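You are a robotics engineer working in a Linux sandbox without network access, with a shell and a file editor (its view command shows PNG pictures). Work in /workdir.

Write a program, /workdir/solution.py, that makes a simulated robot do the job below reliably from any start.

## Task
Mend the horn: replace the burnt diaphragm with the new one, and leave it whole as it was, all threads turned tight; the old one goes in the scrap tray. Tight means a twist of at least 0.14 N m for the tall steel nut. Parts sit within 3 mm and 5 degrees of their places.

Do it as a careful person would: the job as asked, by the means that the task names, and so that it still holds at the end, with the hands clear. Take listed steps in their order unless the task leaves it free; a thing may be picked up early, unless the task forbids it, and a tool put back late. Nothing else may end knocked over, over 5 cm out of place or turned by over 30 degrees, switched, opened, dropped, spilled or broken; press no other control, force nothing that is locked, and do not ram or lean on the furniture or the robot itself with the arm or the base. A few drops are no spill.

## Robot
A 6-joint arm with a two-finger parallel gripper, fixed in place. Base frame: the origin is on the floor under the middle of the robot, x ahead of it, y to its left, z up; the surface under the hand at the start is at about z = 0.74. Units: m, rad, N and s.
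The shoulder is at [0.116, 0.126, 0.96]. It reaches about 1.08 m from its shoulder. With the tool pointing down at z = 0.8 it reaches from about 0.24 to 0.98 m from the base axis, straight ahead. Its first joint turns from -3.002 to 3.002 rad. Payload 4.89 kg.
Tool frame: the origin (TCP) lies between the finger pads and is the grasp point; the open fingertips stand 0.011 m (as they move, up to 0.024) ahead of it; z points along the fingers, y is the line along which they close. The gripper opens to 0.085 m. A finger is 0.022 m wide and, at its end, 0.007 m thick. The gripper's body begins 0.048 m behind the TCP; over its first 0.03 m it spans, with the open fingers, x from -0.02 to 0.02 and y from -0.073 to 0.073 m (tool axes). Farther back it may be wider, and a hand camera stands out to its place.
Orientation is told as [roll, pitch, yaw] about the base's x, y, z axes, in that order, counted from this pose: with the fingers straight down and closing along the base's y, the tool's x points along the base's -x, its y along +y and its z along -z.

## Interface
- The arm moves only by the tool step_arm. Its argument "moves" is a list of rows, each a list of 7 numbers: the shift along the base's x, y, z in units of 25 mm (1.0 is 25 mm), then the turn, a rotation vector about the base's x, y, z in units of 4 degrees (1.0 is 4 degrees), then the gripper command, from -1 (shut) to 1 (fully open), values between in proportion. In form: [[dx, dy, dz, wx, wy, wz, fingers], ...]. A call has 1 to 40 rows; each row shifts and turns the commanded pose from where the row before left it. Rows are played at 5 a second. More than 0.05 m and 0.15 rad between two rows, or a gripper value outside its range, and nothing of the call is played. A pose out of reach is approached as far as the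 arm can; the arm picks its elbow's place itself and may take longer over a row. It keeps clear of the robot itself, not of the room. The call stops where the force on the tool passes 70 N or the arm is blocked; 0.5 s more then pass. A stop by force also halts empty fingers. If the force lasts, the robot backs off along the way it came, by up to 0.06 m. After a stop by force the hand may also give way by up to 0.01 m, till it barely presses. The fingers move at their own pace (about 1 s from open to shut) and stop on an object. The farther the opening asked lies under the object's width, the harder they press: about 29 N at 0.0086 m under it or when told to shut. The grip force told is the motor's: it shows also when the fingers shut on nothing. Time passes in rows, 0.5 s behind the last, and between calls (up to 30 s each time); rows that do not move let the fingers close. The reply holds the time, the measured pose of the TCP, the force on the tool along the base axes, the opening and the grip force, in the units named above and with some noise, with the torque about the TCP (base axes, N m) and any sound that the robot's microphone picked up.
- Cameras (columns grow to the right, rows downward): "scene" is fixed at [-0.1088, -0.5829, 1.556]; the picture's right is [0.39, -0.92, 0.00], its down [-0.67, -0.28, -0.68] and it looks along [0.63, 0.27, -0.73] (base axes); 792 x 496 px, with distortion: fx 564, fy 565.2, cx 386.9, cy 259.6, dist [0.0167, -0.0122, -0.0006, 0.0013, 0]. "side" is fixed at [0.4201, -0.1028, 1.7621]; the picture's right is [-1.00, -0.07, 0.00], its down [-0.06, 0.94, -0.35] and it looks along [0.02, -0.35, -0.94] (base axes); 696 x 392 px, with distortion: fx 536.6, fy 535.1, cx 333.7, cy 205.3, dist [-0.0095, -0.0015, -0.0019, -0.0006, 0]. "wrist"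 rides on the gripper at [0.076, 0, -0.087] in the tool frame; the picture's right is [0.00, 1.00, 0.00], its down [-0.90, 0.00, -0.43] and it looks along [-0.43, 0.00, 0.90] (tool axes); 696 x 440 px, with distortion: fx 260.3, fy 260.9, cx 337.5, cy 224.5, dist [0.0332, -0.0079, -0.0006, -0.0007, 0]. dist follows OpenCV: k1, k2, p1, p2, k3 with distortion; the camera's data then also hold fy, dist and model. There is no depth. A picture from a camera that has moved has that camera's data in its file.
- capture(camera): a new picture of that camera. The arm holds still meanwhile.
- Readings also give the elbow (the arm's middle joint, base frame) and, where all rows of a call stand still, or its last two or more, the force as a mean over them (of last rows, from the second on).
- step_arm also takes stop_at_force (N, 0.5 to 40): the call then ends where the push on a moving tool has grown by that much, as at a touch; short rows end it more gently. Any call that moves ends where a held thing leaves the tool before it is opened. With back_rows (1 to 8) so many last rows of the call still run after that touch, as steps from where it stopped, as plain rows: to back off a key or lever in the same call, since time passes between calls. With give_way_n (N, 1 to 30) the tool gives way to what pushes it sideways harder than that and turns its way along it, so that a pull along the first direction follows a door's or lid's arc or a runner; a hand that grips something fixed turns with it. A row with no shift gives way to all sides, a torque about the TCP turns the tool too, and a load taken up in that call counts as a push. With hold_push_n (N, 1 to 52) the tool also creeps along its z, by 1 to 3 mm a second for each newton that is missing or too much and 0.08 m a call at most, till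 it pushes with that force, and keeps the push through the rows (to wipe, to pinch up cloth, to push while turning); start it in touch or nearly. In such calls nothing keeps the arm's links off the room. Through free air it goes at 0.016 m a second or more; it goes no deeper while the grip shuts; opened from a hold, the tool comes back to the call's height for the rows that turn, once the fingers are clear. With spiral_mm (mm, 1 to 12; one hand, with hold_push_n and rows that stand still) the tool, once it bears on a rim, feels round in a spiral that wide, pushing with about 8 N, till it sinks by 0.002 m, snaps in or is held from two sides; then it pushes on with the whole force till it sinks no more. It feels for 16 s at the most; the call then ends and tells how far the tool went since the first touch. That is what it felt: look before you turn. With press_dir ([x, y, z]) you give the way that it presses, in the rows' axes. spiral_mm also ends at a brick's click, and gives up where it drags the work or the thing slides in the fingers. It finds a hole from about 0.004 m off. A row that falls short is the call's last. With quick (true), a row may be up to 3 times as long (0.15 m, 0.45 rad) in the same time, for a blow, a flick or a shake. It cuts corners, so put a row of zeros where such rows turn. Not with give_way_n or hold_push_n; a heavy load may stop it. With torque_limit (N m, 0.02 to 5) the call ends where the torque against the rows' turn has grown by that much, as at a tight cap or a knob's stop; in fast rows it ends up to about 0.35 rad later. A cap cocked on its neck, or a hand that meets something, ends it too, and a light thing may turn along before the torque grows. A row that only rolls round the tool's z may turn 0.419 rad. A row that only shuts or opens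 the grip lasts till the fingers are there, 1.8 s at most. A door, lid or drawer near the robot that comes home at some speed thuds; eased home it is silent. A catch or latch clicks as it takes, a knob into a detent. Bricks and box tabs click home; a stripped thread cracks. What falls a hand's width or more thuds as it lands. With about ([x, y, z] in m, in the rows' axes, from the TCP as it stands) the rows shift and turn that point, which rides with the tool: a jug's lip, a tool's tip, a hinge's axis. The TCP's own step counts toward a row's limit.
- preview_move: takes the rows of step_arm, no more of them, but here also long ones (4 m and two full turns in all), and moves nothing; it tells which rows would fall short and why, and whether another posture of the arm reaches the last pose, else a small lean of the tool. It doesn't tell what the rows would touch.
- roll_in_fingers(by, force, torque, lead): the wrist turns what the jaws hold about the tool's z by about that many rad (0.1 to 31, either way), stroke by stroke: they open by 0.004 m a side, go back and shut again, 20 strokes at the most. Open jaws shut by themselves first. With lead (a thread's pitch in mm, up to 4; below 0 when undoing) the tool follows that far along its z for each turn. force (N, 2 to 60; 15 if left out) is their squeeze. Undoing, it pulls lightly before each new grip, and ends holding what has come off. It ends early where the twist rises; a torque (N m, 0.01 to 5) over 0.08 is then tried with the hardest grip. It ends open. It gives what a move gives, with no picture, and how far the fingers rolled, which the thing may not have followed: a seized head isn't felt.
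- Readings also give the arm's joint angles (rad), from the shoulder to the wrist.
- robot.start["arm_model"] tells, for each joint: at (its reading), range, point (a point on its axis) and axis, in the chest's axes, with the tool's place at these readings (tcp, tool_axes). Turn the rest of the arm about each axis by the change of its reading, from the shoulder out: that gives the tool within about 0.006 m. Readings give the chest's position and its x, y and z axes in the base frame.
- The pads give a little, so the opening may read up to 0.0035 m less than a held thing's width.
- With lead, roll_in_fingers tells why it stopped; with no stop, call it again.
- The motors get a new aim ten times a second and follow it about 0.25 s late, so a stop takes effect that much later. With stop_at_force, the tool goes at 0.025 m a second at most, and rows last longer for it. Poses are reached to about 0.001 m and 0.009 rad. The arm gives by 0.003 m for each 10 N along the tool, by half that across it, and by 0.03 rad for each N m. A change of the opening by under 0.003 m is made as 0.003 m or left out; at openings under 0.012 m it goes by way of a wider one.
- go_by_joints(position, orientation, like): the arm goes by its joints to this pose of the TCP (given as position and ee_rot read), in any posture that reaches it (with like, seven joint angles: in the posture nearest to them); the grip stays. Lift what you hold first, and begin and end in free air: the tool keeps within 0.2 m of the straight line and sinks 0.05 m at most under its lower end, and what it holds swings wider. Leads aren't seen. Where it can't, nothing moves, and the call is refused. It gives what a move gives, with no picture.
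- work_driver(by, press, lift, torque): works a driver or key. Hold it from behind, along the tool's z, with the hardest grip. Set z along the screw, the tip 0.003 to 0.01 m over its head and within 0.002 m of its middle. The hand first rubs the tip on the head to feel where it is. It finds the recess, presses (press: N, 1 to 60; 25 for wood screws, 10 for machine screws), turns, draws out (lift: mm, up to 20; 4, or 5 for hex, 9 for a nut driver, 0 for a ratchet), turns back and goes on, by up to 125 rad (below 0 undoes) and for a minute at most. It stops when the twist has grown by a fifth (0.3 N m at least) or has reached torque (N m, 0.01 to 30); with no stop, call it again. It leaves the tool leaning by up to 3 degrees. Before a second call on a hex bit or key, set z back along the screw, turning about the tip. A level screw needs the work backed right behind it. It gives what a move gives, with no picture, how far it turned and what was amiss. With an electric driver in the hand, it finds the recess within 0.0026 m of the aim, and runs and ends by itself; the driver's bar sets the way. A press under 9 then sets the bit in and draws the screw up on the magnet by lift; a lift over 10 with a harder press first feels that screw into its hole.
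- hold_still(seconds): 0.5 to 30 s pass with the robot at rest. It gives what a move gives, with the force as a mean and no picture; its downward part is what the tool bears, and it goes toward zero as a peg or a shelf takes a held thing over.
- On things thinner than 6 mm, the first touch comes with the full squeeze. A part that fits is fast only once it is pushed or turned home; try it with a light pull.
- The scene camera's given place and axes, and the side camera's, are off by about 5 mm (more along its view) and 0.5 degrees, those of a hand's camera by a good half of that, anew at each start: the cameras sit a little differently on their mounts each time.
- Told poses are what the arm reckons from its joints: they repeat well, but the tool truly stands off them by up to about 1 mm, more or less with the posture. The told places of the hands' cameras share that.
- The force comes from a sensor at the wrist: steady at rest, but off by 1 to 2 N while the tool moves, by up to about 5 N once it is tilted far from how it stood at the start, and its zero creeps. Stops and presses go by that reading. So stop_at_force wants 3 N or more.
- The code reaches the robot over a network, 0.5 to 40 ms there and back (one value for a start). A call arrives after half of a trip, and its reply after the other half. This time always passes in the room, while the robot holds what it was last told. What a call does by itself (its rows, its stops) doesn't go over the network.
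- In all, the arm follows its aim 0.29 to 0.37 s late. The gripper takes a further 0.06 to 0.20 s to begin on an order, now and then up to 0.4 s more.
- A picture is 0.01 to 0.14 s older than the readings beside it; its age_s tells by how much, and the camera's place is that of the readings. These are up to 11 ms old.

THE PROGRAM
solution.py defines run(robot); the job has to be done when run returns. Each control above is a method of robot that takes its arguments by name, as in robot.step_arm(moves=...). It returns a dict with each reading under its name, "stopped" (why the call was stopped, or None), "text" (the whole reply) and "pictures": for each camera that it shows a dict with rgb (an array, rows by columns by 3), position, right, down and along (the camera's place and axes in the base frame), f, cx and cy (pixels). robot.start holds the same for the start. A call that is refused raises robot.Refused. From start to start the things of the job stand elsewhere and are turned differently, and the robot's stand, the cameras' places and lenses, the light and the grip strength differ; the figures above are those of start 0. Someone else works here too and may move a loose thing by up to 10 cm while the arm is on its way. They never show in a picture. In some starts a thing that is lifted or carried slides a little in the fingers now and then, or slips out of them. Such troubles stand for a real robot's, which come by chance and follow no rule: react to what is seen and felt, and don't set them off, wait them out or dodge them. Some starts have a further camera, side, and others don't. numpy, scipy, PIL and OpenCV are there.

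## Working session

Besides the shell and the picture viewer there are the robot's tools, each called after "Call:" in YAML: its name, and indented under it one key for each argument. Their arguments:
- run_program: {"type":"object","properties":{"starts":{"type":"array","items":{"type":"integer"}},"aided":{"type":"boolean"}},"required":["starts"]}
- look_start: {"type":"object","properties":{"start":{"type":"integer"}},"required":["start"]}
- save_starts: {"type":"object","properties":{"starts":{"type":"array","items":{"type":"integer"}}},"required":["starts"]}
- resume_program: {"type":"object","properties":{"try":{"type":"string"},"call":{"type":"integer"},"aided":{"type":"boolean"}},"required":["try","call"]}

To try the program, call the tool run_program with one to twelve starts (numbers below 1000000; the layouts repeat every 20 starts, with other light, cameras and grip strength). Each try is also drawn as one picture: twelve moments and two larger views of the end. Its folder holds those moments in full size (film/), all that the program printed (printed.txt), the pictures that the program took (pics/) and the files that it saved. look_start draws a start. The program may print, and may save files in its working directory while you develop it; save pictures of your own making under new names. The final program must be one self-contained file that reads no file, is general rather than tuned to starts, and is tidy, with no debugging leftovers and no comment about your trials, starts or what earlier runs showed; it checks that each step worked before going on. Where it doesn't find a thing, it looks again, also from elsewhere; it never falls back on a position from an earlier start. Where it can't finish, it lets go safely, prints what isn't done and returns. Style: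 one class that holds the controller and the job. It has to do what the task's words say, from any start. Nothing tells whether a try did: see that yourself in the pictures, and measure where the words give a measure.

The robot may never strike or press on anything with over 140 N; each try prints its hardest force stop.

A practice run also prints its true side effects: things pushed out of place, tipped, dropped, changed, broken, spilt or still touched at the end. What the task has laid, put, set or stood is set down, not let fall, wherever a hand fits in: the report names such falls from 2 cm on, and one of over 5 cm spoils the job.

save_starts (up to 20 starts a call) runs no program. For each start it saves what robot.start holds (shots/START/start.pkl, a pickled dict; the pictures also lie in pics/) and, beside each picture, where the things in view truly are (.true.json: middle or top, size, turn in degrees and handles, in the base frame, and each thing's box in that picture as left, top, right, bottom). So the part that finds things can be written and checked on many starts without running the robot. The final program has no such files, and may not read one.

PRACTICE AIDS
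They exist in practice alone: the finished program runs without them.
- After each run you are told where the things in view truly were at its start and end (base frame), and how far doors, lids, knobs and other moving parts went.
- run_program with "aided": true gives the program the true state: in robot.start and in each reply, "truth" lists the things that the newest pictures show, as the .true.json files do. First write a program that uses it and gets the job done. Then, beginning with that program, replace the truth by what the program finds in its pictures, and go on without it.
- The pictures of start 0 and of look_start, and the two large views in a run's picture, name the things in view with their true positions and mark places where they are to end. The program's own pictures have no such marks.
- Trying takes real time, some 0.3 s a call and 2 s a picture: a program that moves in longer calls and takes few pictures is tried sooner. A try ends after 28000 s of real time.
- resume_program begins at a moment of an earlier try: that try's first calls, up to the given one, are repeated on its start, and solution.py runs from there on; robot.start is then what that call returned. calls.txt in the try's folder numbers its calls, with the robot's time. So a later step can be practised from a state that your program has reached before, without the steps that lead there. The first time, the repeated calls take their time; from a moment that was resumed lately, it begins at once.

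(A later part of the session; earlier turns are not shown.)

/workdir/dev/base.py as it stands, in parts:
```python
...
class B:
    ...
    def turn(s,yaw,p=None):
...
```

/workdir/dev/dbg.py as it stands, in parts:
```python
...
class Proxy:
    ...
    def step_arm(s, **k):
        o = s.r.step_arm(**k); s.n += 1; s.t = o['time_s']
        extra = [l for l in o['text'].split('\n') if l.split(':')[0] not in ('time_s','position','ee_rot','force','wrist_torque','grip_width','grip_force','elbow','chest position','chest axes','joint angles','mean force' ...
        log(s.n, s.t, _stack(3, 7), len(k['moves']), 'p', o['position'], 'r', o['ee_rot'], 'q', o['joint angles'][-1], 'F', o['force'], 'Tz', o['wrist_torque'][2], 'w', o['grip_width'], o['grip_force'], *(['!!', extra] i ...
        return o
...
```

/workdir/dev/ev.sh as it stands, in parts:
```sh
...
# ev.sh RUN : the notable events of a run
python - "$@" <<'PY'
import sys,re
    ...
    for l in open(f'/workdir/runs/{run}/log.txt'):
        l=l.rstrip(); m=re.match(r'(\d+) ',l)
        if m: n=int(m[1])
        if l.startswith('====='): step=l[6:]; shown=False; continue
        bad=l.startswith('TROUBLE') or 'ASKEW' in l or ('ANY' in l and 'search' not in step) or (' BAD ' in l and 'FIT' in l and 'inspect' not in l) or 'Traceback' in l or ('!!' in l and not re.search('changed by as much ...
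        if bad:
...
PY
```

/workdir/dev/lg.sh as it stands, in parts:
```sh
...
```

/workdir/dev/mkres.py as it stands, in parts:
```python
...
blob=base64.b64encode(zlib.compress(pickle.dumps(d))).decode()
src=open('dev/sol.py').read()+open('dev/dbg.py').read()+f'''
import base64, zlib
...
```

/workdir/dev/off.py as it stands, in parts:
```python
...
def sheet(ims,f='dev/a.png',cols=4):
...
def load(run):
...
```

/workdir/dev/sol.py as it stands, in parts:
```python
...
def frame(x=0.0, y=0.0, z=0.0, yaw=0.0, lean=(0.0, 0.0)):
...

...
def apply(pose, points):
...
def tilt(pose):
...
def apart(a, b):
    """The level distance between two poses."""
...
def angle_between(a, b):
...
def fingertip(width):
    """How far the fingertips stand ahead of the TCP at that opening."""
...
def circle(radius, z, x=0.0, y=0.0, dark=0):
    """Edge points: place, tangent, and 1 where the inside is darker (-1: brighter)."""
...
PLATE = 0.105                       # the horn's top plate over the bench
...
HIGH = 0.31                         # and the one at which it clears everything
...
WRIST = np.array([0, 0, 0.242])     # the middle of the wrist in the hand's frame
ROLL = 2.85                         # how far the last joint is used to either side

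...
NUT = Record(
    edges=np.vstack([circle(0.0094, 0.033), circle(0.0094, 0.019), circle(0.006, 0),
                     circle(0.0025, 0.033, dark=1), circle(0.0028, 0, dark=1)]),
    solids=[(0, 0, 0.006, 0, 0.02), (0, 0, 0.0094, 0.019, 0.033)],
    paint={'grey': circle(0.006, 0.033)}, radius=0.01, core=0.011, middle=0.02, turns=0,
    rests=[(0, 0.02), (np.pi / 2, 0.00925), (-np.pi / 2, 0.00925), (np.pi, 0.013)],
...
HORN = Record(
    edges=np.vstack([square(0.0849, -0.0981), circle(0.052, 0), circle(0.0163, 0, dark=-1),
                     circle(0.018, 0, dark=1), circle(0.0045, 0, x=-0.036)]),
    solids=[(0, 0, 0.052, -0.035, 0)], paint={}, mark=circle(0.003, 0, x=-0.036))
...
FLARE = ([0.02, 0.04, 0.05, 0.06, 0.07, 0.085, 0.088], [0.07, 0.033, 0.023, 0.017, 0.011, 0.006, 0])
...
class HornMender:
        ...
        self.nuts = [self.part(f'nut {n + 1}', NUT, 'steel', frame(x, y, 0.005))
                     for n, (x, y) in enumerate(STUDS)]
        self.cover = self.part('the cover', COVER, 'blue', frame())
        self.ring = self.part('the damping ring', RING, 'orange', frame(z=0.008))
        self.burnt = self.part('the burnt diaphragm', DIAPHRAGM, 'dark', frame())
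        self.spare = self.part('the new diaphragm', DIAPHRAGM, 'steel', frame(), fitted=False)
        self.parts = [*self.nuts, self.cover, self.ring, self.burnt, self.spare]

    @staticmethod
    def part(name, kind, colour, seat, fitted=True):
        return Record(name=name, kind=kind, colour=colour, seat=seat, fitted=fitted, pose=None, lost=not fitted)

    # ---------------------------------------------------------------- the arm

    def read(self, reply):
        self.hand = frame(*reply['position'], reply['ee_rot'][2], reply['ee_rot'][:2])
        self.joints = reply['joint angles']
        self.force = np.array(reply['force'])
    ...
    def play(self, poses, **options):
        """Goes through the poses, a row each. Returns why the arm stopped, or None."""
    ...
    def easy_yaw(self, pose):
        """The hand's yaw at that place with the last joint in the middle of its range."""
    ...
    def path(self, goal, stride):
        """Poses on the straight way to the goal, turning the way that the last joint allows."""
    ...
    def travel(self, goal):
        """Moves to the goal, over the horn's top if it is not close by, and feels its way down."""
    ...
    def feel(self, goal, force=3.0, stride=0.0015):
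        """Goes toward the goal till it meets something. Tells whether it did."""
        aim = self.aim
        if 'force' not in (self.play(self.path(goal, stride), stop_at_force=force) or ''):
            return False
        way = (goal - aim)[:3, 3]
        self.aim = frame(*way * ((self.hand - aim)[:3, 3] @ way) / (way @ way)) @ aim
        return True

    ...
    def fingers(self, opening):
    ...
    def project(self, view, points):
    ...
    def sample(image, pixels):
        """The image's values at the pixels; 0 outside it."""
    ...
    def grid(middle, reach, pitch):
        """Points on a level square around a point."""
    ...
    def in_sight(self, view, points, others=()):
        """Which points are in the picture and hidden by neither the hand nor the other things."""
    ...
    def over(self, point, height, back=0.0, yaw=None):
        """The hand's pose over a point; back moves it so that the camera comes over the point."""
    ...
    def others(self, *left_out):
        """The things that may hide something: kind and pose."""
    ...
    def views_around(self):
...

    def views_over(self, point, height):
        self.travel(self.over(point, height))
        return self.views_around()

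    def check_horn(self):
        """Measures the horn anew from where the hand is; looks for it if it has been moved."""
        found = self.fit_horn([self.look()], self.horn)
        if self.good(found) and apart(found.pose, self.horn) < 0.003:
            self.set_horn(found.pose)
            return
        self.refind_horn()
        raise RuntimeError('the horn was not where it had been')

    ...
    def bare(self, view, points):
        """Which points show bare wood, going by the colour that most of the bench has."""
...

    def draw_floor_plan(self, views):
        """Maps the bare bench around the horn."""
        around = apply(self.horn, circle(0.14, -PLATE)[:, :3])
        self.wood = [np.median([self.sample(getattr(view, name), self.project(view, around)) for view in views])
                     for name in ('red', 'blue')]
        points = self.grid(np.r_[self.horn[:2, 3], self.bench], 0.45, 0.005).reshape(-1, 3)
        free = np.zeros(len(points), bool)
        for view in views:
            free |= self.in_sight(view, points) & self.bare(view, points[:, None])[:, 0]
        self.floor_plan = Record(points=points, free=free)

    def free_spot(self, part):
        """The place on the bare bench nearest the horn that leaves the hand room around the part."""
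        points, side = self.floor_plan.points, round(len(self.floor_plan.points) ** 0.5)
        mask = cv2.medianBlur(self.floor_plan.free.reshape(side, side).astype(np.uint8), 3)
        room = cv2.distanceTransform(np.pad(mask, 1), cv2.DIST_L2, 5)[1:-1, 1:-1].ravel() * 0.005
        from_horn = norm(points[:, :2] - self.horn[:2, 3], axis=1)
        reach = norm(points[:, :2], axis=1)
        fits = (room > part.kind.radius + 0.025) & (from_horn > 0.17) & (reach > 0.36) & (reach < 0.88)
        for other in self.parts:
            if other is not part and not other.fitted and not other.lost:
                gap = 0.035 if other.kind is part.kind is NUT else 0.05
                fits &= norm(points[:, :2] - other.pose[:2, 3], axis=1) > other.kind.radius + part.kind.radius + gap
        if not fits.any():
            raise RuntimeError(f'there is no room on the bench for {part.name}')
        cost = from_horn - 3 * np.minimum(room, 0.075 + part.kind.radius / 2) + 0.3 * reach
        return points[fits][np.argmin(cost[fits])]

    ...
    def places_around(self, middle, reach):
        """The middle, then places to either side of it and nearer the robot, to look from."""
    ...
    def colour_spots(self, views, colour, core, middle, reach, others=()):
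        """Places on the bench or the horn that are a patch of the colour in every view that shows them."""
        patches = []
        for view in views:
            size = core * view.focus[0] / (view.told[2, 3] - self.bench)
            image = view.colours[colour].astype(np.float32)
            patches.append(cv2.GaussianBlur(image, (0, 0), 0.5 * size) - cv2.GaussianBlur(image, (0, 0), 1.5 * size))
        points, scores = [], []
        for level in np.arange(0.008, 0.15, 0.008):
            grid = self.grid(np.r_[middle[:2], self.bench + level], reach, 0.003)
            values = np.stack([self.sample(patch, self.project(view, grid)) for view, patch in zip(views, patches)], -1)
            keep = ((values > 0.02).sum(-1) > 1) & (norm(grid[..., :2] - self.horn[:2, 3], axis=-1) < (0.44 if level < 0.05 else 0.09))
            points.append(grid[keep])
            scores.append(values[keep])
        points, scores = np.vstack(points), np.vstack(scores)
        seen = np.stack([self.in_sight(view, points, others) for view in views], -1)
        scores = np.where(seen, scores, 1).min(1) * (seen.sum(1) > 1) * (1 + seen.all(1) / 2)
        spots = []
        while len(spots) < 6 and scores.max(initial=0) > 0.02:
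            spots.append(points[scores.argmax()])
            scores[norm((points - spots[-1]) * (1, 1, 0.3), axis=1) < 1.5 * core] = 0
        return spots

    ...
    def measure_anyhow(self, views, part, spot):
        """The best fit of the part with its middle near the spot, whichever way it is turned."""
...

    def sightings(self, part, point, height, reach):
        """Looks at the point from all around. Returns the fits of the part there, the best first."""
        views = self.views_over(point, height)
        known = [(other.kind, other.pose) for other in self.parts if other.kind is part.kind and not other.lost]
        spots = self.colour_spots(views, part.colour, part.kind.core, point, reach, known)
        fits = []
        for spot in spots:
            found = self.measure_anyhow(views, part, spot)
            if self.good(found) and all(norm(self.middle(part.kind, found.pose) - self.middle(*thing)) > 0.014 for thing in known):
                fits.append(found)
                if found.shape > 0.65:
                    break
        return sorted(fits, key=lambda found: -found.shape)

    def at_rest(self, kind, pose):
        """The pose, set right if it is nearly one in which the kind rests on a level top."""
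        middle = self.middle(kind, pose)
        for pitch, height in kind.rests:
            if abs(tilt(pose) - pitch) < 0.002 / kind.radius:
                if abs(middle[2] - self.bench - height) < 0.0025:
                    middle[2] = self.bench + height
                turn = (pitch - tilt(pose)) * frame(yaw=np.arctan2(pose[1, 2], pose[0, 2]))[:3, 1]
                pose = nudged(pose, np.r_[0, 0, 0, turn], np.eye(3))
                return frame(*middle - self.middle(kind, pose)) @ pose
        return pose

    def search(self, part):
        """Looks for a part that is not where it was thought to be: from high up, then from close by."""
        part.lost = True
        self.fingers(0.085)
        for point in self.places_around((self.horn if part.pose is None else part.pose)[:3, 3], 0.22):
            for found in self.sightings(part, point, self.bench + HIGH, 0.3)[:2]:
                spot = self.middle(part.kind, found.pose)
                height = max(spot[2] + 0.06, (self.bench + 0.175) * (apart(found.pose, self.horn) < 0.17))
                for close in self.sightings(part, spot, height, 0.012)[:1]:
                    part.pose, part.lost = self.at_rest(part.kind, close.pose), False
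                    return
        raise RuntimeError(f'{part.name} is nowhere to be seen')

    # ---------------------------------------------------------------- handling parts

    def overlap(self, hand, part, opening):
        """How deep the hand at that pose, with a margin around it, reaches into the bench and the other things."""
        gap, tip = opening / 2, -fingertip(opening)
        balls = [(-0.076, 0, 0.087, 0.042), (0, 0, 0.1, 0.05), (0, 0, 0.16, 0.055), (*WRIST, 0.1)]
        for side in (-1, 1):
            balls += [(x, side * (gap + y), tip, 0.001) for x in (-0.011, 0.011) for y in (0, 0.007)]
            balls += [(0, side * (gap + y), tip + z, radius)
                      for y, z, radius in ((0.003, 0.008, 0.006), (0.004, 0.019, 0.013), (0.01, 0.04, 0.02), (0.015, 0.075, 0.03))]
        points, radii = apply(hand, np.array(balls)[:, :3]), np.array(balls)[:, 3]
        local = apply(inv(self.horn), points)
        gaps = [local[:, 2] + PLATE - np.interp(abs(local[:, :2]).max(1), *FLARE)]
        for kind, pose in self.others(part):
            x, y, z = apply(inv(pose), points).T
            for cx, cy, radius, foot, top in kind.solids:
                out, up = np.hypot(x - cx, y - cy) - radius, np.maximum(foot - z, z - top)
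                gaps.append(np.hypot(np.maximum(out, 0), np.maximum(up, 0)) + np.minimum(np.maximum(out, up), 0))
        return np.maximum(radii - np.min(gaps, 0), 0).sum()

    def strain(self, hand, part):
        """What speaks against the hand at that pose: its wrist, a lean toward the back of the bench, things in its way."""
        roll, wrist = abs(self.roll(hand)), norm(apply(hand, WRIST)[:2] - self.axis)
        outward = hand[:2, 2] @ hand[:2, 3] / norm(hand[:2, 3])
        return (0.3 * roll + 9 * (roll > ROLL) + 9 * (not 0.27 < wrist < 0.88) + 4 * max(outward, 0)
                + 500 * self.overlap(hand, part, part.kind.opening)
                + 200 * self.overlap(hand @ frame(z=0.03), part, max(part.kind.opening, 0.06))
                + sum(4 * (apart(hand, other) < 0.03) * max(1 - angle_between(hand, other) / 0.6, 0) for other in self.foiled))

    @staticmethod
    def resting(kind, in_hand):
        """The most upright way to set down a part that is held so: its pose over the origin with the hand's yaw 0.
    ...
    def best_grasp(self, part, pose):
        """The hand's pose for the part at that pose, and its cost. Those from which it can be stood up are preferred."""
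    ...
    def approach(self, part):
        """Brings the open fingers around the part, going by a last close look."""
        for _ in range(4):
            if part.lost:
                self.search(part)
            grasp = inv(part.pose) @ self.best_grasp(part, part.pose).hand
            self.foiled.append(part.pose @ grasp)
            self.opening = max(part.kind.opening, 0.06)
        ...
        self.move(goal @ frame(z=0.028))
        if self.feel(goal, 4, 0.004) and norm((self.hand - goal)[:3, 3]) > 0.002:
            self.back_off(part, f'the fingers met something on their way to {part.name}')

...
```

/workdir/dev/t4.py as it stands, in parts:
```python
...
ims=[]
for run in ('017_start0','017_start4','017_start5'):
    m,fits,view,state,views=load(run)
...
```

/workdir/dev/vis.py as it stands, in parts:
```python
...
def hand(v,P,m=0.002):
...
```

```bash
cd /workdir && sed -i "s/'mean force',/'mean force','hardest press of base, trunk or arm so far','stops so far',/" dev/dbg.py && python - <<'E'
s=open('dev/ev.sh').read()
s=s.replace("l=l.rstrip(); m=","l=re.sub(r\"'hardest press[^']*',? ?|'stops so far[^']*',? ?\",'',l.rstrip()).replace(' !! []',''); m=").replace("'changed by as much|torque against'","'changed by as much|torque grew|first touch'").replace("('ANY' in l and 'search' not in step)","('ANY' in l and 'GOOD' in l and 'search' not in step)").replace("'inspect' not in l)","'inspect' not in l and 'survey' not in l)")
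s=s.replace("PY\n","PY\n").replace("python - \"$@\" <<'PY'","python - \"$@\" <<'PY' | head -${N:-60}")
open('dev/ev.sh','w').write(s)
s=open('dev/lg.sh').read()
s=s.replace("l=l.rstrip(); m=","l=re.sub(r\"'hardest press[^']*',? ?|'stops so far[^']*',? ?\",'',l.rstrip()).replace(' !! []',''); m=").replace("python - \"$@\" <<'PY'","python - \"$@\" <<'PY' | head -${N:-60}")
open('dev/lg.sh','w').write(s)
E
sh dev/lg.sh 021_start13 157 166 hornbod | cut -c1-260; grep "^163 " runs/021_start13/log.txt | cut -c150-; sh dev/lg.sh 021_start13 232 300 hornbod | grep -v "views_\|ANY" | cut -c1-200 | head -40; ls runs/021_start13/film
```

```text
157 271.3 move<rise<travel<approach 8 p [0.6907 0.405 0.9552] r [0.002 -0.001 2.489] q -2.098 F [-0.2 -0.6 0.1] Tz 0.0 w 0.06 0.1
158 276.8 move<travel<approach<pick 24 p [0.6621 0.4035 0.9551] r [0.002 -0.6 0.01] q 0.407 F [-1.1 -1.2 0.3] Tz 0.07 w 0.06 0.1
159 283.9 feel<lower<travel<approach 17 p [0.662 0.4031 0.7927] r [0.002 -0.6 0.012] q 0.405 F [-1.4 -1.0 0.4] Tz 0.09 w 0.06 0.1
160 284.7 fingers<approach<pick 1 p [0.6619 0.403 0.7925] r [0.002 -0.6 0.012] q 0.405 F [-1.3 -0.8 0.6] Tz 0.06 w 0.06 0.0
161 284.7 CAPTURE approach<pick hornbod [0.584 0.26 0.799] y-90.0 t0
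   FIT steel nut measure<approach<pick GOOD shape 0.74 col 1.00 seen 0.75 d [0.   0.29 0.11] [ 1.27 -0.   -0.  ] tilt 90.0 ERR [-0.8   0.72  0.45] yaw -89.9 tilt 90
162 286.0 move<approach<pick 3 p [0.6636 0.4045 0.7902] r [-0.007 -0.604 -0.007] q 0.429 F [-1.4 -1.0 0.6] Tz 0.07 w 0.026 0.1
163 288.7 feel<approach<pick 8 p [0.6661 0.4119 0.791] r [-0.002 -0.614 -0.005] q 0.433 F [-1.0 -1.0 0.6] Tz 0.06 w 0.026 0.2 !! ['the forearm leant on something up to 79 N' 'stopped in row 7: the arm was blocked (forearm on something outsi
164 290.0 fingers<close_on<pick 1 p [0.666 0.4119 0.791] r [-0.002 -0.614 -0.005] q 0.433 F [-1.1 -1.0 0.3] Tz 0.05 w 0.0 34.6
165 291.2 fingers<back_off<close_on<pick 1 p [0.666 0.4119 0.791] r [-0.002 -0.614 -0.005] q 0.433 F [-0.8 -1.0 0.4] Tz 0.04 w 0.026 0.0
166 293.1 move<back_off<close_on<pick 6 p [0.6483 0.4121 0.8156] r [-0.002 -0.614 -0.005] q 0.445 F [-1.3 -0.8 0.3] Tz 0.03 w 0.026 0.1
TROUBLE RuntimeError('the fingers did not close on nut 1')
 forearm leant on something, up to 79 N', 'hardest press of base, trunk or arm so far: 78 N', 'stops so far: 1', 'stopped in row 7: the arm was blocked (forearm on something outside); the commanded pose is now the measured one']
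268 470.5 move<rise<travel<approach 8 p [0.6904 0.4039 0.9551] r [0.0 -0.002 2.491] q -2.101 F [0.2 -0.3 -0.1] Tz -0.02 w 0.0604 0.0
269 474.4 move<travel<approach<pick 16 p [0.6487 0.4033 0.9557] r [0.008 0.948 -3.126] q -2.803 F [-1.8 -0.8 0.9] Tz 0.06 w 0.0604 0.0
270 482.0 feel<lower<travel<approach 18 p [0.6486 0.4035 0.7813] r [0.008 0.946 -3.126] q -2.803 F [-1.7 -0.5 1.0] Tz 0.02 w 0.0604 0.0
271 482.9 fingers<approach<pick 1 p [0.6486 0.4035 0.7815] r [0.008 0.946 -3.126] q -2.803 F [-1.8 -0.2 1.0] Tz -0.02 w 0.0604 0.1
272 482.9 CAPTURE approach<pick hornbod [0.584 0.26 0.799] y-90.0 t0
   FIT steel nut measure<approach<pick GOOD shape 0.53 col 1.00 seen 1.11 d [0.   0.35 0.53] [ 1.2 -0.  -0. ] tilt 90.0 ERR [-1.21  0.61  0.45] yaw -89.9 tilt 90
273 484.2 move<approach<pick 3 p [0.6503 0.4045 0.7799] r [0.009 0.946 3.14] q -2.786 F [-1.8 -0.6 0.8] Tz 0.02 w 0.0264 0.0
274 486.2 feel<approach<pick 7 p [0.6716 0.4046 0.7648] r [0.009 0.948 3.141] q -2.801 F [-2.2 -0.4 0.9] Tz 0.01 w 0.0264 0.1 !! ['the forearm leant on something up to 30 N' ]
275 487.7 fingers<close_on<pick 1 p [0.672 0.4041 0.7642] r [0.007 0.948 3.131] q -2.794 F [-2.3 -0.2 3.0] Tz 0.03 w 0.0184 42.8 !! ['the forearm leant on something up to 23 N' ]
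276 489.9 feel<take_up<pick 8 p [0.6663 0.4043 0.7678] r [0.009 0.948 3.133] q -2.791 F [-1.5 -0.4 0.6] Tz 0.03 w 0.0184 42.5 !! ['the forearm leant on something up to 9 N' ]
277 491.6 move<take_up<pick 5 p [0.657 0.4039 0.7756] r [0.009 0.948 3.133] q -2.784 F [-1.5 -0.4 0.3] Tz 0.0 w 0.0184 42.9
278 491.6 CAPTURE inspect<inspect<take_up<pick hornbod [0.601 0.258 0.799] y-89.0 t0
   FIT steel nut fit<inspect<inspect GOOD shape 0.47 col 0.76 seen 0.99 d [ 0.17 -0.67  0.12] [ 0. -0.  0.] tilt 90.0 ERR [-1.32  0.13 -0.32] yaw -89.7 tilt 90
   FIT steel nut fit<inspect<inspect GOOD shape 0.47 col 0.76 seen 0.99 d [ 0.57 -0.67 -0.07] [-0.   0.3  0. ] tilt 90.3 ERR [-1.13  0.12 -0.8 ] yaw -28.2 tilt 90
00_0s.png
01_55s.png
02_94s.png
03_155s.png
04_227s.png
05_364s.png
06_510s.png
07_739s.png
08_867s.png
09_1074s.png
10_1263s.png
11_1510s.pngException ignored on flushing sys.stdout:
BrokenPipeError: [Errno 32] Broken pipe
```

View /workdir/runs/021_start13/film.png

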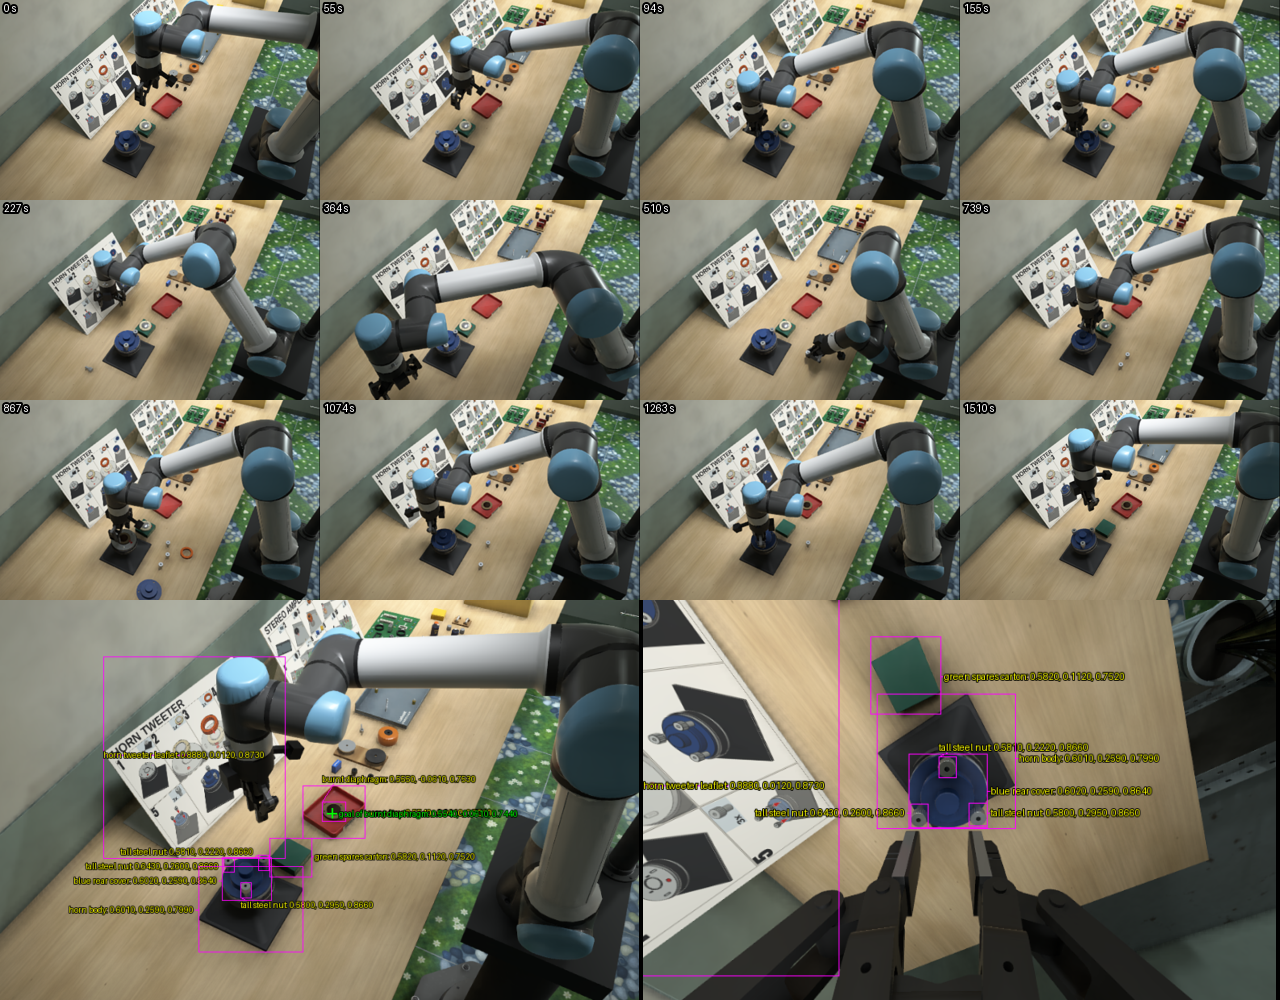

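```bash
cd /workdir && python - <<'E'
import sys; sys.path.insert(0,'dev')
from off import *
m,fits,view,state,views=load('021_start13'); last=None
for n,d in sorted(views.items()):
    for t in d['truth']:
        if 'tweeter leaflet' in t['name'] and t['centre']!=last: last=t['centre']; print(n,t['centre'],t.get('size'),t['yaw'],t['tilt'],d['hand'][:3,3]*1000)
s=m.robot.start; am=s['arm_model']
np.set_printoptions(precision=3)
for k in am: print(k,np.array(am[k]).tolist())
print(s['position'],s['elbow'],s['chest position'])
for n in range(20):
    T=[]
    for f in glob.glob(f'shots/{n}/pics/*.true.json'): T+=json.load(open(f))['things']
    g=lambda k:next(((t['centre'][:2],t['yaw']) for t in T if k in t['name'] and 'centre' in t),None)
    print(n,g('horn body'),g('tweeter leaflet'),g('carton'),g('scrap tray'))
E
```

```text
3 [0.86, 0.062, 0.873] [0.42, 0.193, 0.265] -94.0 0 [ 575.   263.8 1049.6]
131 [0.881, 0.047, 0.873] [0.42, 0.193, 0.265] -95.0 0 [772.4 102.1 814. ]
134 [0.882, 0.047, 0.873] [0.42, 0.193, 0.265] -95.0 0 [772.2 102.1 814. ]
186 [0.878, 0.009, 0.873] [0.42, 0.193, 0.265] -95.0 0 [814.4 257.4 821. ]
189 [0.888, 0.012, 0.873] [0.42, 0.193, 0.265] -97.0 0 [813.9 257.4 820.7]
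at [0.14364, -0.05061, 0.0, 1.69349, 1.64323, 1.57097, 0.14312]
range [[-2.96706, 2.96706], [-1.65806, 1.95477], [0.0, 0.0], [0.03491, 2.86234], [-1.15192, 4.76475], [-2.96706, 2.96706], [-3.05433, 3.05433]]
point [[0.06, 0.0, 0.0], [0.0402, 0.1366, 0.0], [0.0402, 0.1366, 0.0], [0.0377, 0.0039, 0.4245], [0.4247, 0.0598, 0.3962], [0.4065, 0.1855, 0.3962], [0.5055, 0.1999, 0.2963]]
axis [[0.0, 0.0, 1.0], [-0.1432, 0.9897, 0.0], [0.0, 0.0, 0.0], [-0.1432, 0.9897, 0.0], [0.1432, -0.9897, 0.0], [-0.9897, -0.1432, -0.0005], [0.0005, 0.0, -1.0]]
slides [False, False, False, False, False, False, False]
tcp [0.5056, 0.1999, 0.1542]
tool_axes [[-1.0, -0.0005, -0.0005], [-0.0005, 1.0, 0.0], [0.0005, 0.0, -1.0]]
[0.5055, 0.1999, 1.1143] [0.0381, 0.0042, 1.384] [-0.0003, 0.0001, 0.9598]
0 ([0.597, -0.3], -135.0) None None None
1 None None None ([0.562, -0.011], -81.0)
2 None None None ([0.411, -0.389], -141.0)
3 ([0.584, 0.26], -90.0) None None None
4 ([0.584, 0.31], -90.0) None None None
5 None None None ([0.424, -0.364], -135.0)
6 None None ([0.552, 0.053], -66.0) ([0.529, -0.112], -74.0)
7 ([0.584, 0.21], -90.0) None None None
8 ([0.584, 0.21], -90.0) None ([0.561, 0.001], -75.0) None
9 ([0.584, 0.26], -90.0) ([0.879, 0.176], -76.0) ([0.589, 0.083], -74.0) ([0.469, -0.066], -107.0)
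10 None None ([0.526, -0.443], -124.0) ([0.402, -0.513], -135.0)
11 ([0.534, 0.41], -90.0) None ([0.5, 0.247], -89.0) ([0.616, 0.114], -90.0)
12 None None None None
13 ([0.584, 0.26], -90.0) None ([0.582, 0.112], -96.0) None
14 None None None None
15 ([0.534, 0.26], -90.0) ([0.849, 0.131], -93.0) ([0.497, 0.1], -93.0) ([0.631, 0.039], -81.0)
16 None None None ([0.327, -0.465], -130.0)
17 ([0.534, 0.21], -90.0) ([0.799, 0.022], -108.0) ([0.484, 0.055], -60.0) ([0.448, -0.109], -115.0)
18 ([0.774, -0.194], -135.0) None ([0.689, -0.347], -171.0) ([0.507, -0.365], -142.0)
19 None None None None
```

```bash
cd /workdir && python - <<'E'
import sys; sys.path.insert(0,'dev')
from off import *
m,fits,view,state,views=load('021_start13'); state(60); np.set_printoptions(precision=3)
print('axis',m.axis,m.sidestep)
for name,p,r in [('162 free',(0.6636,0.4045,0.7902),(-0.007,-0.604,-0.007)),('163 hit',(0.6661,0.4119,0.791),(-0.002,-0.614,-0.005)),('273 free',(0.6503,0.4045,0.7799),(0.009,0.946,3.14)),('274 hit',(0.6716,0.4046,0.7648),(0.009,0.948,3.141))]:
    H=frame(*p,r[2],r[:2]); W=apply(H,WRIST); n=frame(yaw=m.easy_yaw(H))[:3,1]; a=np.cross(H[:3,2],n); a/=norm(a)
    P5=W+.1*a; P4=P5-.127*n
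    def d(q):
        out=[]
        for kind,pose in m.others(m.nuts[0],m.spare):
            x,y,z=apply(inv(pose),q)
            for cx,cy,radius,foot,top in kind.solids: out.append(np.hypot(max(np.hypot(x-cx,y-cy)-radius,0),max(foot-z,z-top,0)))
        return min(out)
    print(name,'W',W,'P5',P5,'P4',P4,'dist along -n',np.array([d(P5-k*n) for k in (0,.06,.127,.16,.19)]))
ims=[]
for run in ['021_start13','021_start4','018_start10','018_start11','018_start15','018_start16','018_start17','017_start9','017_start0','017_start2','018_start12','018_start14']:
    m,fits,view,state,views=load(run); state(35); fp=m.floor_plan; side=round(len(fp.free)**.5)
    im=np.repeat(fp.free.reshape(side,side,1).astype(np.uint8)*255,3,2); im=cv2.resize(im,None,fx=2,fy=2,interpolation=0)
    t=next((t for d in views.values() for t in d['truth'] if 'tweeter leaflet' in t['name']),None)
    if t:
        c=apply(frame(*t['centre'],np.radians(t['yaw'])),np.array([[-.21,-.097,0],[.21,-.097,0],[.21,.097,0],[-.21,.097,0]])); c=(c-fp.points[0])[:,1::-1]/.005*2
        cv2.polylines(im,[c.astype(np.int32)],True,(0,0,255),1)
    cv2.putText(im,run,(5,15),0,.5,(0,200,0),1); ims.append(im)
sheet(ims)
E
```

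```text
axis [0.06 0.  ] 0.13403110999999998
162 free W [0.526 0.407 0.989] P5 [0.451 0.366 0.938] P4 [0.512 0.255 0.938] dist along -n [0.134 0.093 0.074 0.061 0.059]
163 hit W [0.527 0.413 0.989] P5 [0.452 0.372 0.937] P4 [0.514 0.261 0.937] dist along -n [0.135 0.092 0.074 0.059 0.056]
273 free W [0.454 0.407 0.921] P5 [0.399 0.372 0.846] P4 [0.467 0.265 0.846] dist along -n [0.164 0.113 0.065 0.05  0.045]
274 hit W [0.475 0.407 0.906] P5 [0.42  0.374 0.83 ] P4 [0.485 0.265 0.83 ] dist along -n [0.147 0.095 0.046 0.033 0.03 ]
```

View /workdir/dev/a.png

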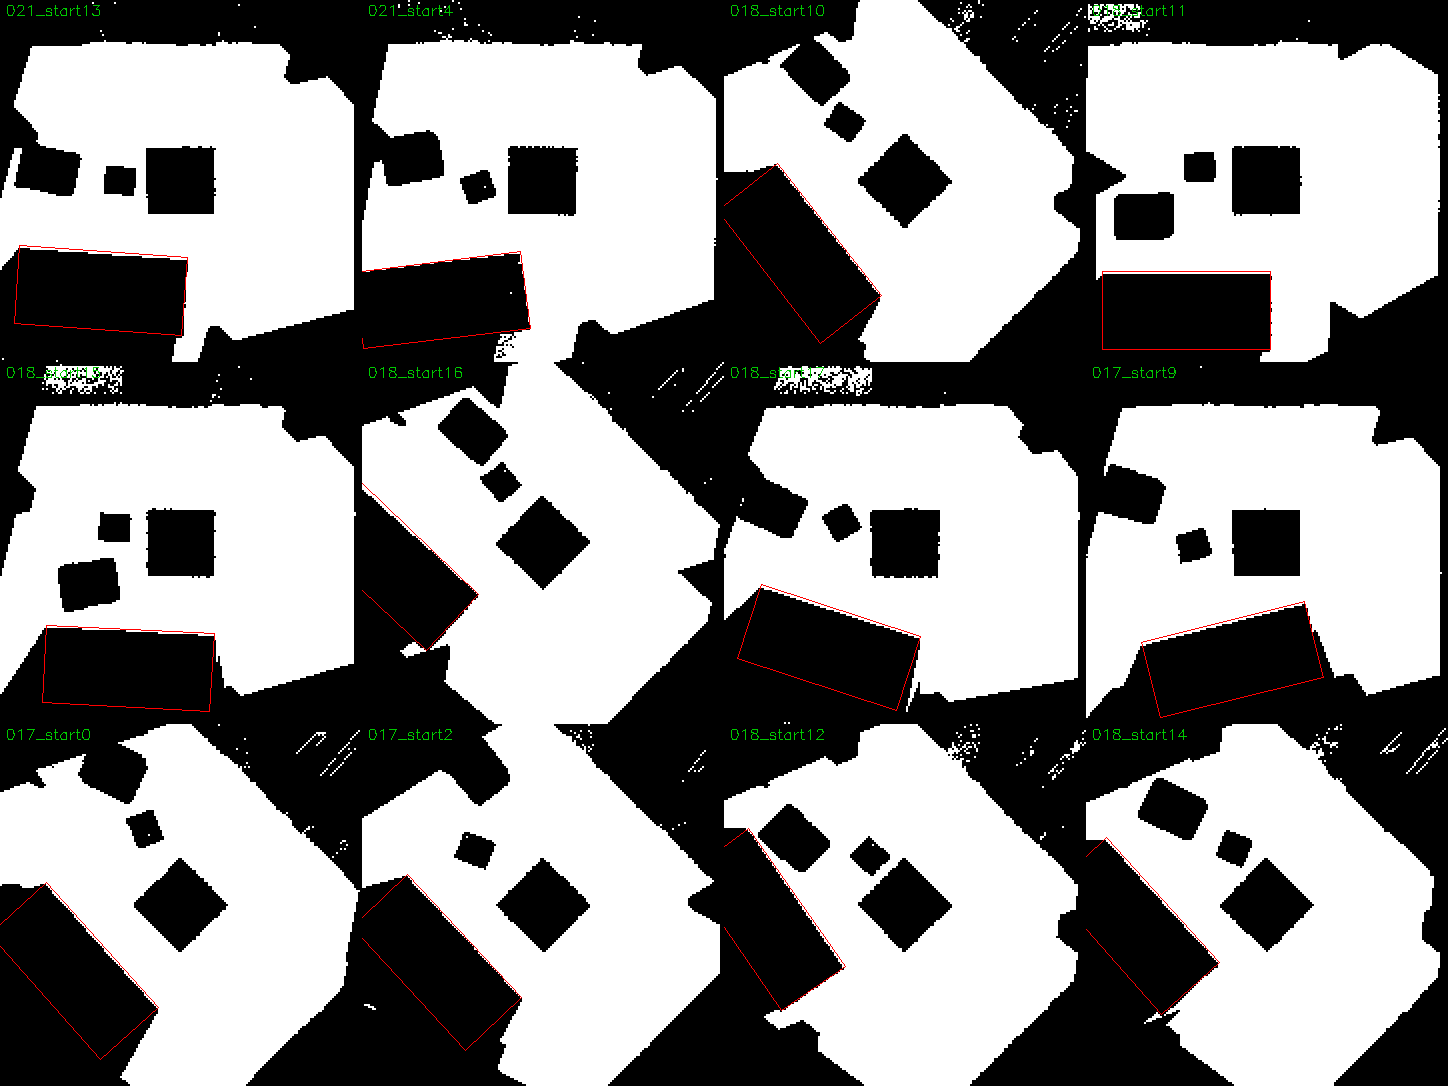

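```bash
cd /workdir && python - <<'E'
s=open('dev/sol.py').read()
def swap(a,b,new):
    global s
    i=s.index(a); j=s.index(b,i); s=s[:i]+new+s[j:]
def rep(a,b):
    global s
    assert s.count(a)==1,(s.count(a),a); s=s.replace(a,b)
swap("    def draw_floor_plan","    def free_spot",'''    def draw_floor_plan(self, views):
        """Maps the bare bench around the horn, and how high the other things on it may be.

        Small things are taken to be low. What is large and behind the horn is taken to lean back, as the leaflet does.
        """
        around = apply(self.horn, circle(0.14, -PLATE)[:, :3])
        self.wood = [np.median([self.sample(getattr(view, name), self.project(view, around)) for view in views])
                     for name in ('red', 'blue')]
        cells = self.grid(np.array([0, 0, -PLATE]), CELL * (CELLS // 2), CELL)
        points = apply(self.horn, cells.reshape(-1, 3))
        free = np.any([self.in_sight(view, points) & self.bare(view, points[:, None])[:, 0] for view in views], 0)
        taken = cv2.medianBlur(np.uint8(~free).reshape(CELLS, CELLS), 3) * (abs(cells[..., :2]).max(-1) > 0.095)
        large = cv2.morphologyEx(taken, cv2.MORPH_OPEN, np.ones((31, 31)))
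        behind = np.maximum.accumulate(cv2.dilate(large * (cells[..., 0] > 0.12), np.ones((1, 21))))
        heights = np.maximum(np.minimum(1.4 * CELL * behind.cumsum(0), 0.28), 0.025 * taken)
        self.floor_plan = Record(origin=self.horn, points=points, free=free, large=large.ravel() > 0,
                                 tops=self.bench + heights.ravel())

    def cell(self, points):
        """The points' places in the floor plan's lists."""
        steps = apply(inv(self.floor_plan.origin), points)[..., :2] / CELL + CELLS / 2
        return np.clip(steps, 0, CELLS - 1).astype(int) @ (CELLS, 1)

''')
rep("""        points, side = self.floor_plan.points, round(len(self.floor_plan.points) ** 0.5)
        mask = cv2.medianBlur(self.floor_plan.free.reshape(side, side).astype(np.uint8), 3)
        room = cv2.distanceTransform(np.pad(mask, 1), cv2.DIST_L2, 5)[1:-1, 1:-1].ravel() * 0.005
""","""        points = self.floor_plan.points
        mask = cv2.medianBlur(np.uint8(self.floor_plan.free).reshape(CELLS, CELLS), 3)
        room = cv2.distanceTransform(np.pad(mask, 1), cv2.DIST_L2, 5)[1:-1, 1:-1].ravel() * CELL
""")
rep("ROLL = 2.85 ","CELL, CELLS = 0.005, 181            # the floor plan's grid\nROLL = 2.85 ")
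swap("    def views_over","    def check_horn",'''    def views_over(self, point, height):
        """Views from all around the point, from that height or as much higher as the hand needs to turn."""
        pose = self.over(point, height)
        while any(self.overlap(pose @ frame(yaw=yaw), self.held, self.opening) for yaw in np.linspace(-2.1, 2.1, 15)):
            pose = frame(z=0.01) @ pose
        self.travel(pose)
        return self.views_around()

''')
swap("    def overlap","    def strain",'''    def hull(self, hand, opening):
        """Balls (x, y, z, radius) around the fingers, the gripper, its camera, the wrist and the forearm's end."""
        gap, tip = opening / 2, -fingertip(opening)
        balls = [(-0.076, 0, 0.087, 0.042), (0, 0, 0.1, 0.05), (0, 0, 0.16, 0.055), (*WRIST, 0.08)]
        for side in (-1, 1):
            balls += [(x, side * (gap + y), tip, 0.001) for x in (-0.011, 0.011) for y in (0, 0.007)]
            balls += [(0, side * (gap + y), tip + z, radius) for y, z, radius in
                      ((0.003, 0.008, 0.006), (0.004, 0.019, 0.013), (0.01, 0.04, 0.02), (0.015, 0.075, 0.03))]
        balls = np.array(balls)
        balls[:, :3] = apply(hand, balls[:, :3])
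        left = frame(yaw=self.easy_yaw(hand))[:3, 1]
        inward = np.cross(hand[:3, 2], left)
        knuckle = apply(hand, WRIST) + 0.1 * inward / (norm(inward) + 1e-9)
        return np.vstack([balls] + [(*knuckle - aside * left, 0.08) for aside in (0, 0.065, 0.13, 0.19)])

    def overlap(self, hand, part, opening):
        """How deep the arm's hull reaches into the bench and the things other than the part. Large balls count more."""
        balls = self.hull(hand, opening)
        points, radii = balls[:, :3], balls[:, 3]
        local = apply(inv(self.horn), points)
        rims = points[:, None] + radii[:, None, None] * np.vstack([(0, 0, -1), circle(0.7, -0.7)[::10, :3]])
        gaps = [local[:, 2] + PLATE - np.interp(abs(local[:, :2]).max(1), *FLARE),
                (rims[..., 2] - self.floor_plan.tops[self.cell(rims)]).min(1) + radii]
        for kind, pose in self.others(part):
            x, y, z = apply(inv(pose), points).T
            for cx, cy, radius, foot, top in kind.solids:
                out, up = np.hypot(x - cx, y - cy) - radius, np.maximum((foot - z) - (kind is HORN), z - top)
                gaps.append(np.hypot(np.maximum(out, 0), np.maximum(up, 0)) + np.minimum(np.maximum(out, up), 0))
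        return np.maximum(radii - np.min(gaps, 0), 0) @ (1 + 100 * radii)

''')
swap("    def strain","    @staticmethod\n    def resting",'''    def strain(self, hand, part):
        """What speaks against the hand at that pose: its wrist, things in its way, and grasps that failed there."""
        roll, wrist = abs(self.roll(hand)), norm(apply(hand, WRIST)[:2] - self.axis)
        return (0.3 * roll + 30 * (roll > ROLL) + 30 * (not 0.27 < wrist < 0.88)
                + 400 * self.overlap(hand, part, part.kind.opening)
                + 150 * self.overlap(hand @ frame(z=0.03), part, max(part.kind.opening, 0.06))
                + sum(4 * (apart(hand, other) < 0.03) * max(1 - angle_between(hand, other) / 0.6, 0)
                      for other in self.foiled))

''')
swap("    def sightings","    def at_rest",'''    def sightings(self, part, point, height, reach):
        """Looks at the point from all around. Returns the fits of the part there, the likeliest first.

        What lies where the bench was bare is the likelier.
        """
        views = self.views_over(point, height)
        known = [(other.kind, other.pose) for other in self.parts if other.kind is part.kind and not other.lost]
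        fits = []
        for spot in self.colour_spots(views, part.colour, part.kind.core, point, reach, known):
            found = self.measure_anyhow(views, part, spot)
            middle = self.middle(part.kind, found.pose)
            if found.colour > 0.5 and all(norm(middle - self.middle(*thing)) > 0.014 for thing in known):
                found.merit = found.shape + 0.2 * self.floor_plan.free[self.cell(middle)]
                fits.append(found)
                if found.shape > 0.65:
                    break
        return sorted(fits, key=lambda found: -found.merit)

''')
swap("    def search","    # ---------------------------------------------------------------- handling",'''    def search(self, part):
        """Looks for a part that is not where it was thought to be: from high up, then from close by."""
        part.lost = True
        self.fingers(0.085)
        for point in self.places_around((self.horn if part.pose is None else part.pose)[:3, 3], 0.22):
            likely = [found for found in self.sightings(part, point, self.bench + HIGH, 0.3) if found.merit > 0.45]
            for spot in (self.middle(part.kind, found.pose) for found in likely[:3]):
                for close in filter(self.good, self.sightings(part, spot, spot[2] + 0.06, 0.012)):
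                    part.pose, part.lost = self.at_rest(part.kind, close.pose), False
                    return
        raise RuntimeError(f'{part.name} is nowhere to be seen')

''')
rep("""            keep = ((values > 0.02).sum(-1) > 1) & (norm(grid[..., :2] - self.horn[:2, 3], axis=-1) < (0.44 if level < 0.05 else 0.09))
""","""            keep = ((values > 0.02).sum(-1) > 1) & ~self.floor_plan.large[self.cell(grid)]
            keep &= (level < 0.05) | (norm(grid[..., :2] - self.horn[:2, 3], axis=-1) < 0.09)
""")
rep("""        if self.feel(goal, 4, 0.004) and norm""","""        if self.feel(goal, 4, 0.004) and norm""")
rep("""        if 'force' not in (self.play(self.path(goal, stride), stop_at_force=force) or ''):
            return False
""","""        stopped = self.play(self.path(goal, stride), stop_at_force=force) or ''
        if 'force' not in stopped and 'blocked' not in stopped:
            return False
""")
open('dev/sol.py','w').write(s)
E
cat > dev/t15.py <<'E'
import sys; sys.path.insert(0,'dev')
from off import *
ims=[]
for run in ['021_start13','021_start4','018_start10','018_start11','018_start15','018_start16','018_start17','017_start9','017_start0','017_start2','018_start12','018_start14']:
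    m,fits,view,state,views=load(run); state(35); f=[f for f in fits if 'survey' in f['stack'] and len(f['n'])==3][0]
    m.draw_floor_plan([view(n) for n in f['n']]); fp=m.floor_plan
    im=cv2.applyColorMap(np.uint8(np.sqrt((fp.tops-m.bench)/.28)*255).reshape(CELLS,CELLS),cv2.COLORMAP_VIRIDIS); im[fp.large.reshape(CELLS,CELLS)]//=2; im=cv2.resize(im,None,fx=2,fy=2,interpolation=0)
    t=next((t for d in views.values() for t in d['truth'] if 'tweeter leaflet' in t['name']),None)
    if t:
        c=apply(inv(m.horn)@frame(*t['centre'],np.radians(t['yaw'])),np.array([[-.21,-.097,0],[.21,-.097,0],[.21,.097,0],[-.21,.097,0]])); c=(c[:,1::-1]/CELL+CELLS/2)*2
        cv2.polylines(im,[c.astype(np.int32)],True,(0,0,255),1)
    cv2.putText(im,run,(5,15),0,.5,(255,255,255),1); ims.append(im)
    if run=='021_start13':
        state(60); m.floor_plan=fp; nut=m.nuts[0]; nut.fitted=False; nut.pose=frame(.6918,.4036,.74925,0,(0,np.pi/2))@frame(z=-.02)
        for yaw in range(0,360,45):
            nut.pose=frame(.6918,.4036,.74925,np.radians(yaw),(0,np.pi/2))@frame(z=-.02); t0=time.time(); g=m.best_grasp(nut,nut.pose)
            print(yaw,'cost %.1f lean %.2f toward %.0f roll %.1f rest %.2f  %.2fs'%(g.cost,tilt(g.hand),np.degrees(np.arctan2(g.hand[1,2],g.hand[0,2])),m.roll(g.hand),tilt(m.resting(NUT,inv(g.hand)@nut.pose)),time.time()-t0))
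sheet(ims,cols=6)
E
python dev/t15.py
```

```text
0 cost 4.5 lean 0.00 toward 0 roll 0.4 rest 1.57  0.08s
45 cost 4.5 lean 0.00 toward 0 roll -0.4 rest 1.57  0.08s
90 cost 3.0 lean 0.60 toward 90 roll 2.2 rest 0.00  0.08s
135 cost 4.7 lean 0.00 toward 0 roll 1.2 rest 1.57  0.08s
180 cost 4.5 lean 0.00 toward 0 roll 0.4 rest 1.57  0.08s
225 cost 4.5 lean 0.00 toward 0 roll -0.4 rest 1.57  0.08s
270 cost 4.7 lean 0.00 toward 0 roll -1.2 rest 1.57  0.08s
315 cost 4.7 lean 0.00 toward 0 roll 1.2 rest 1.57  0.08s
```

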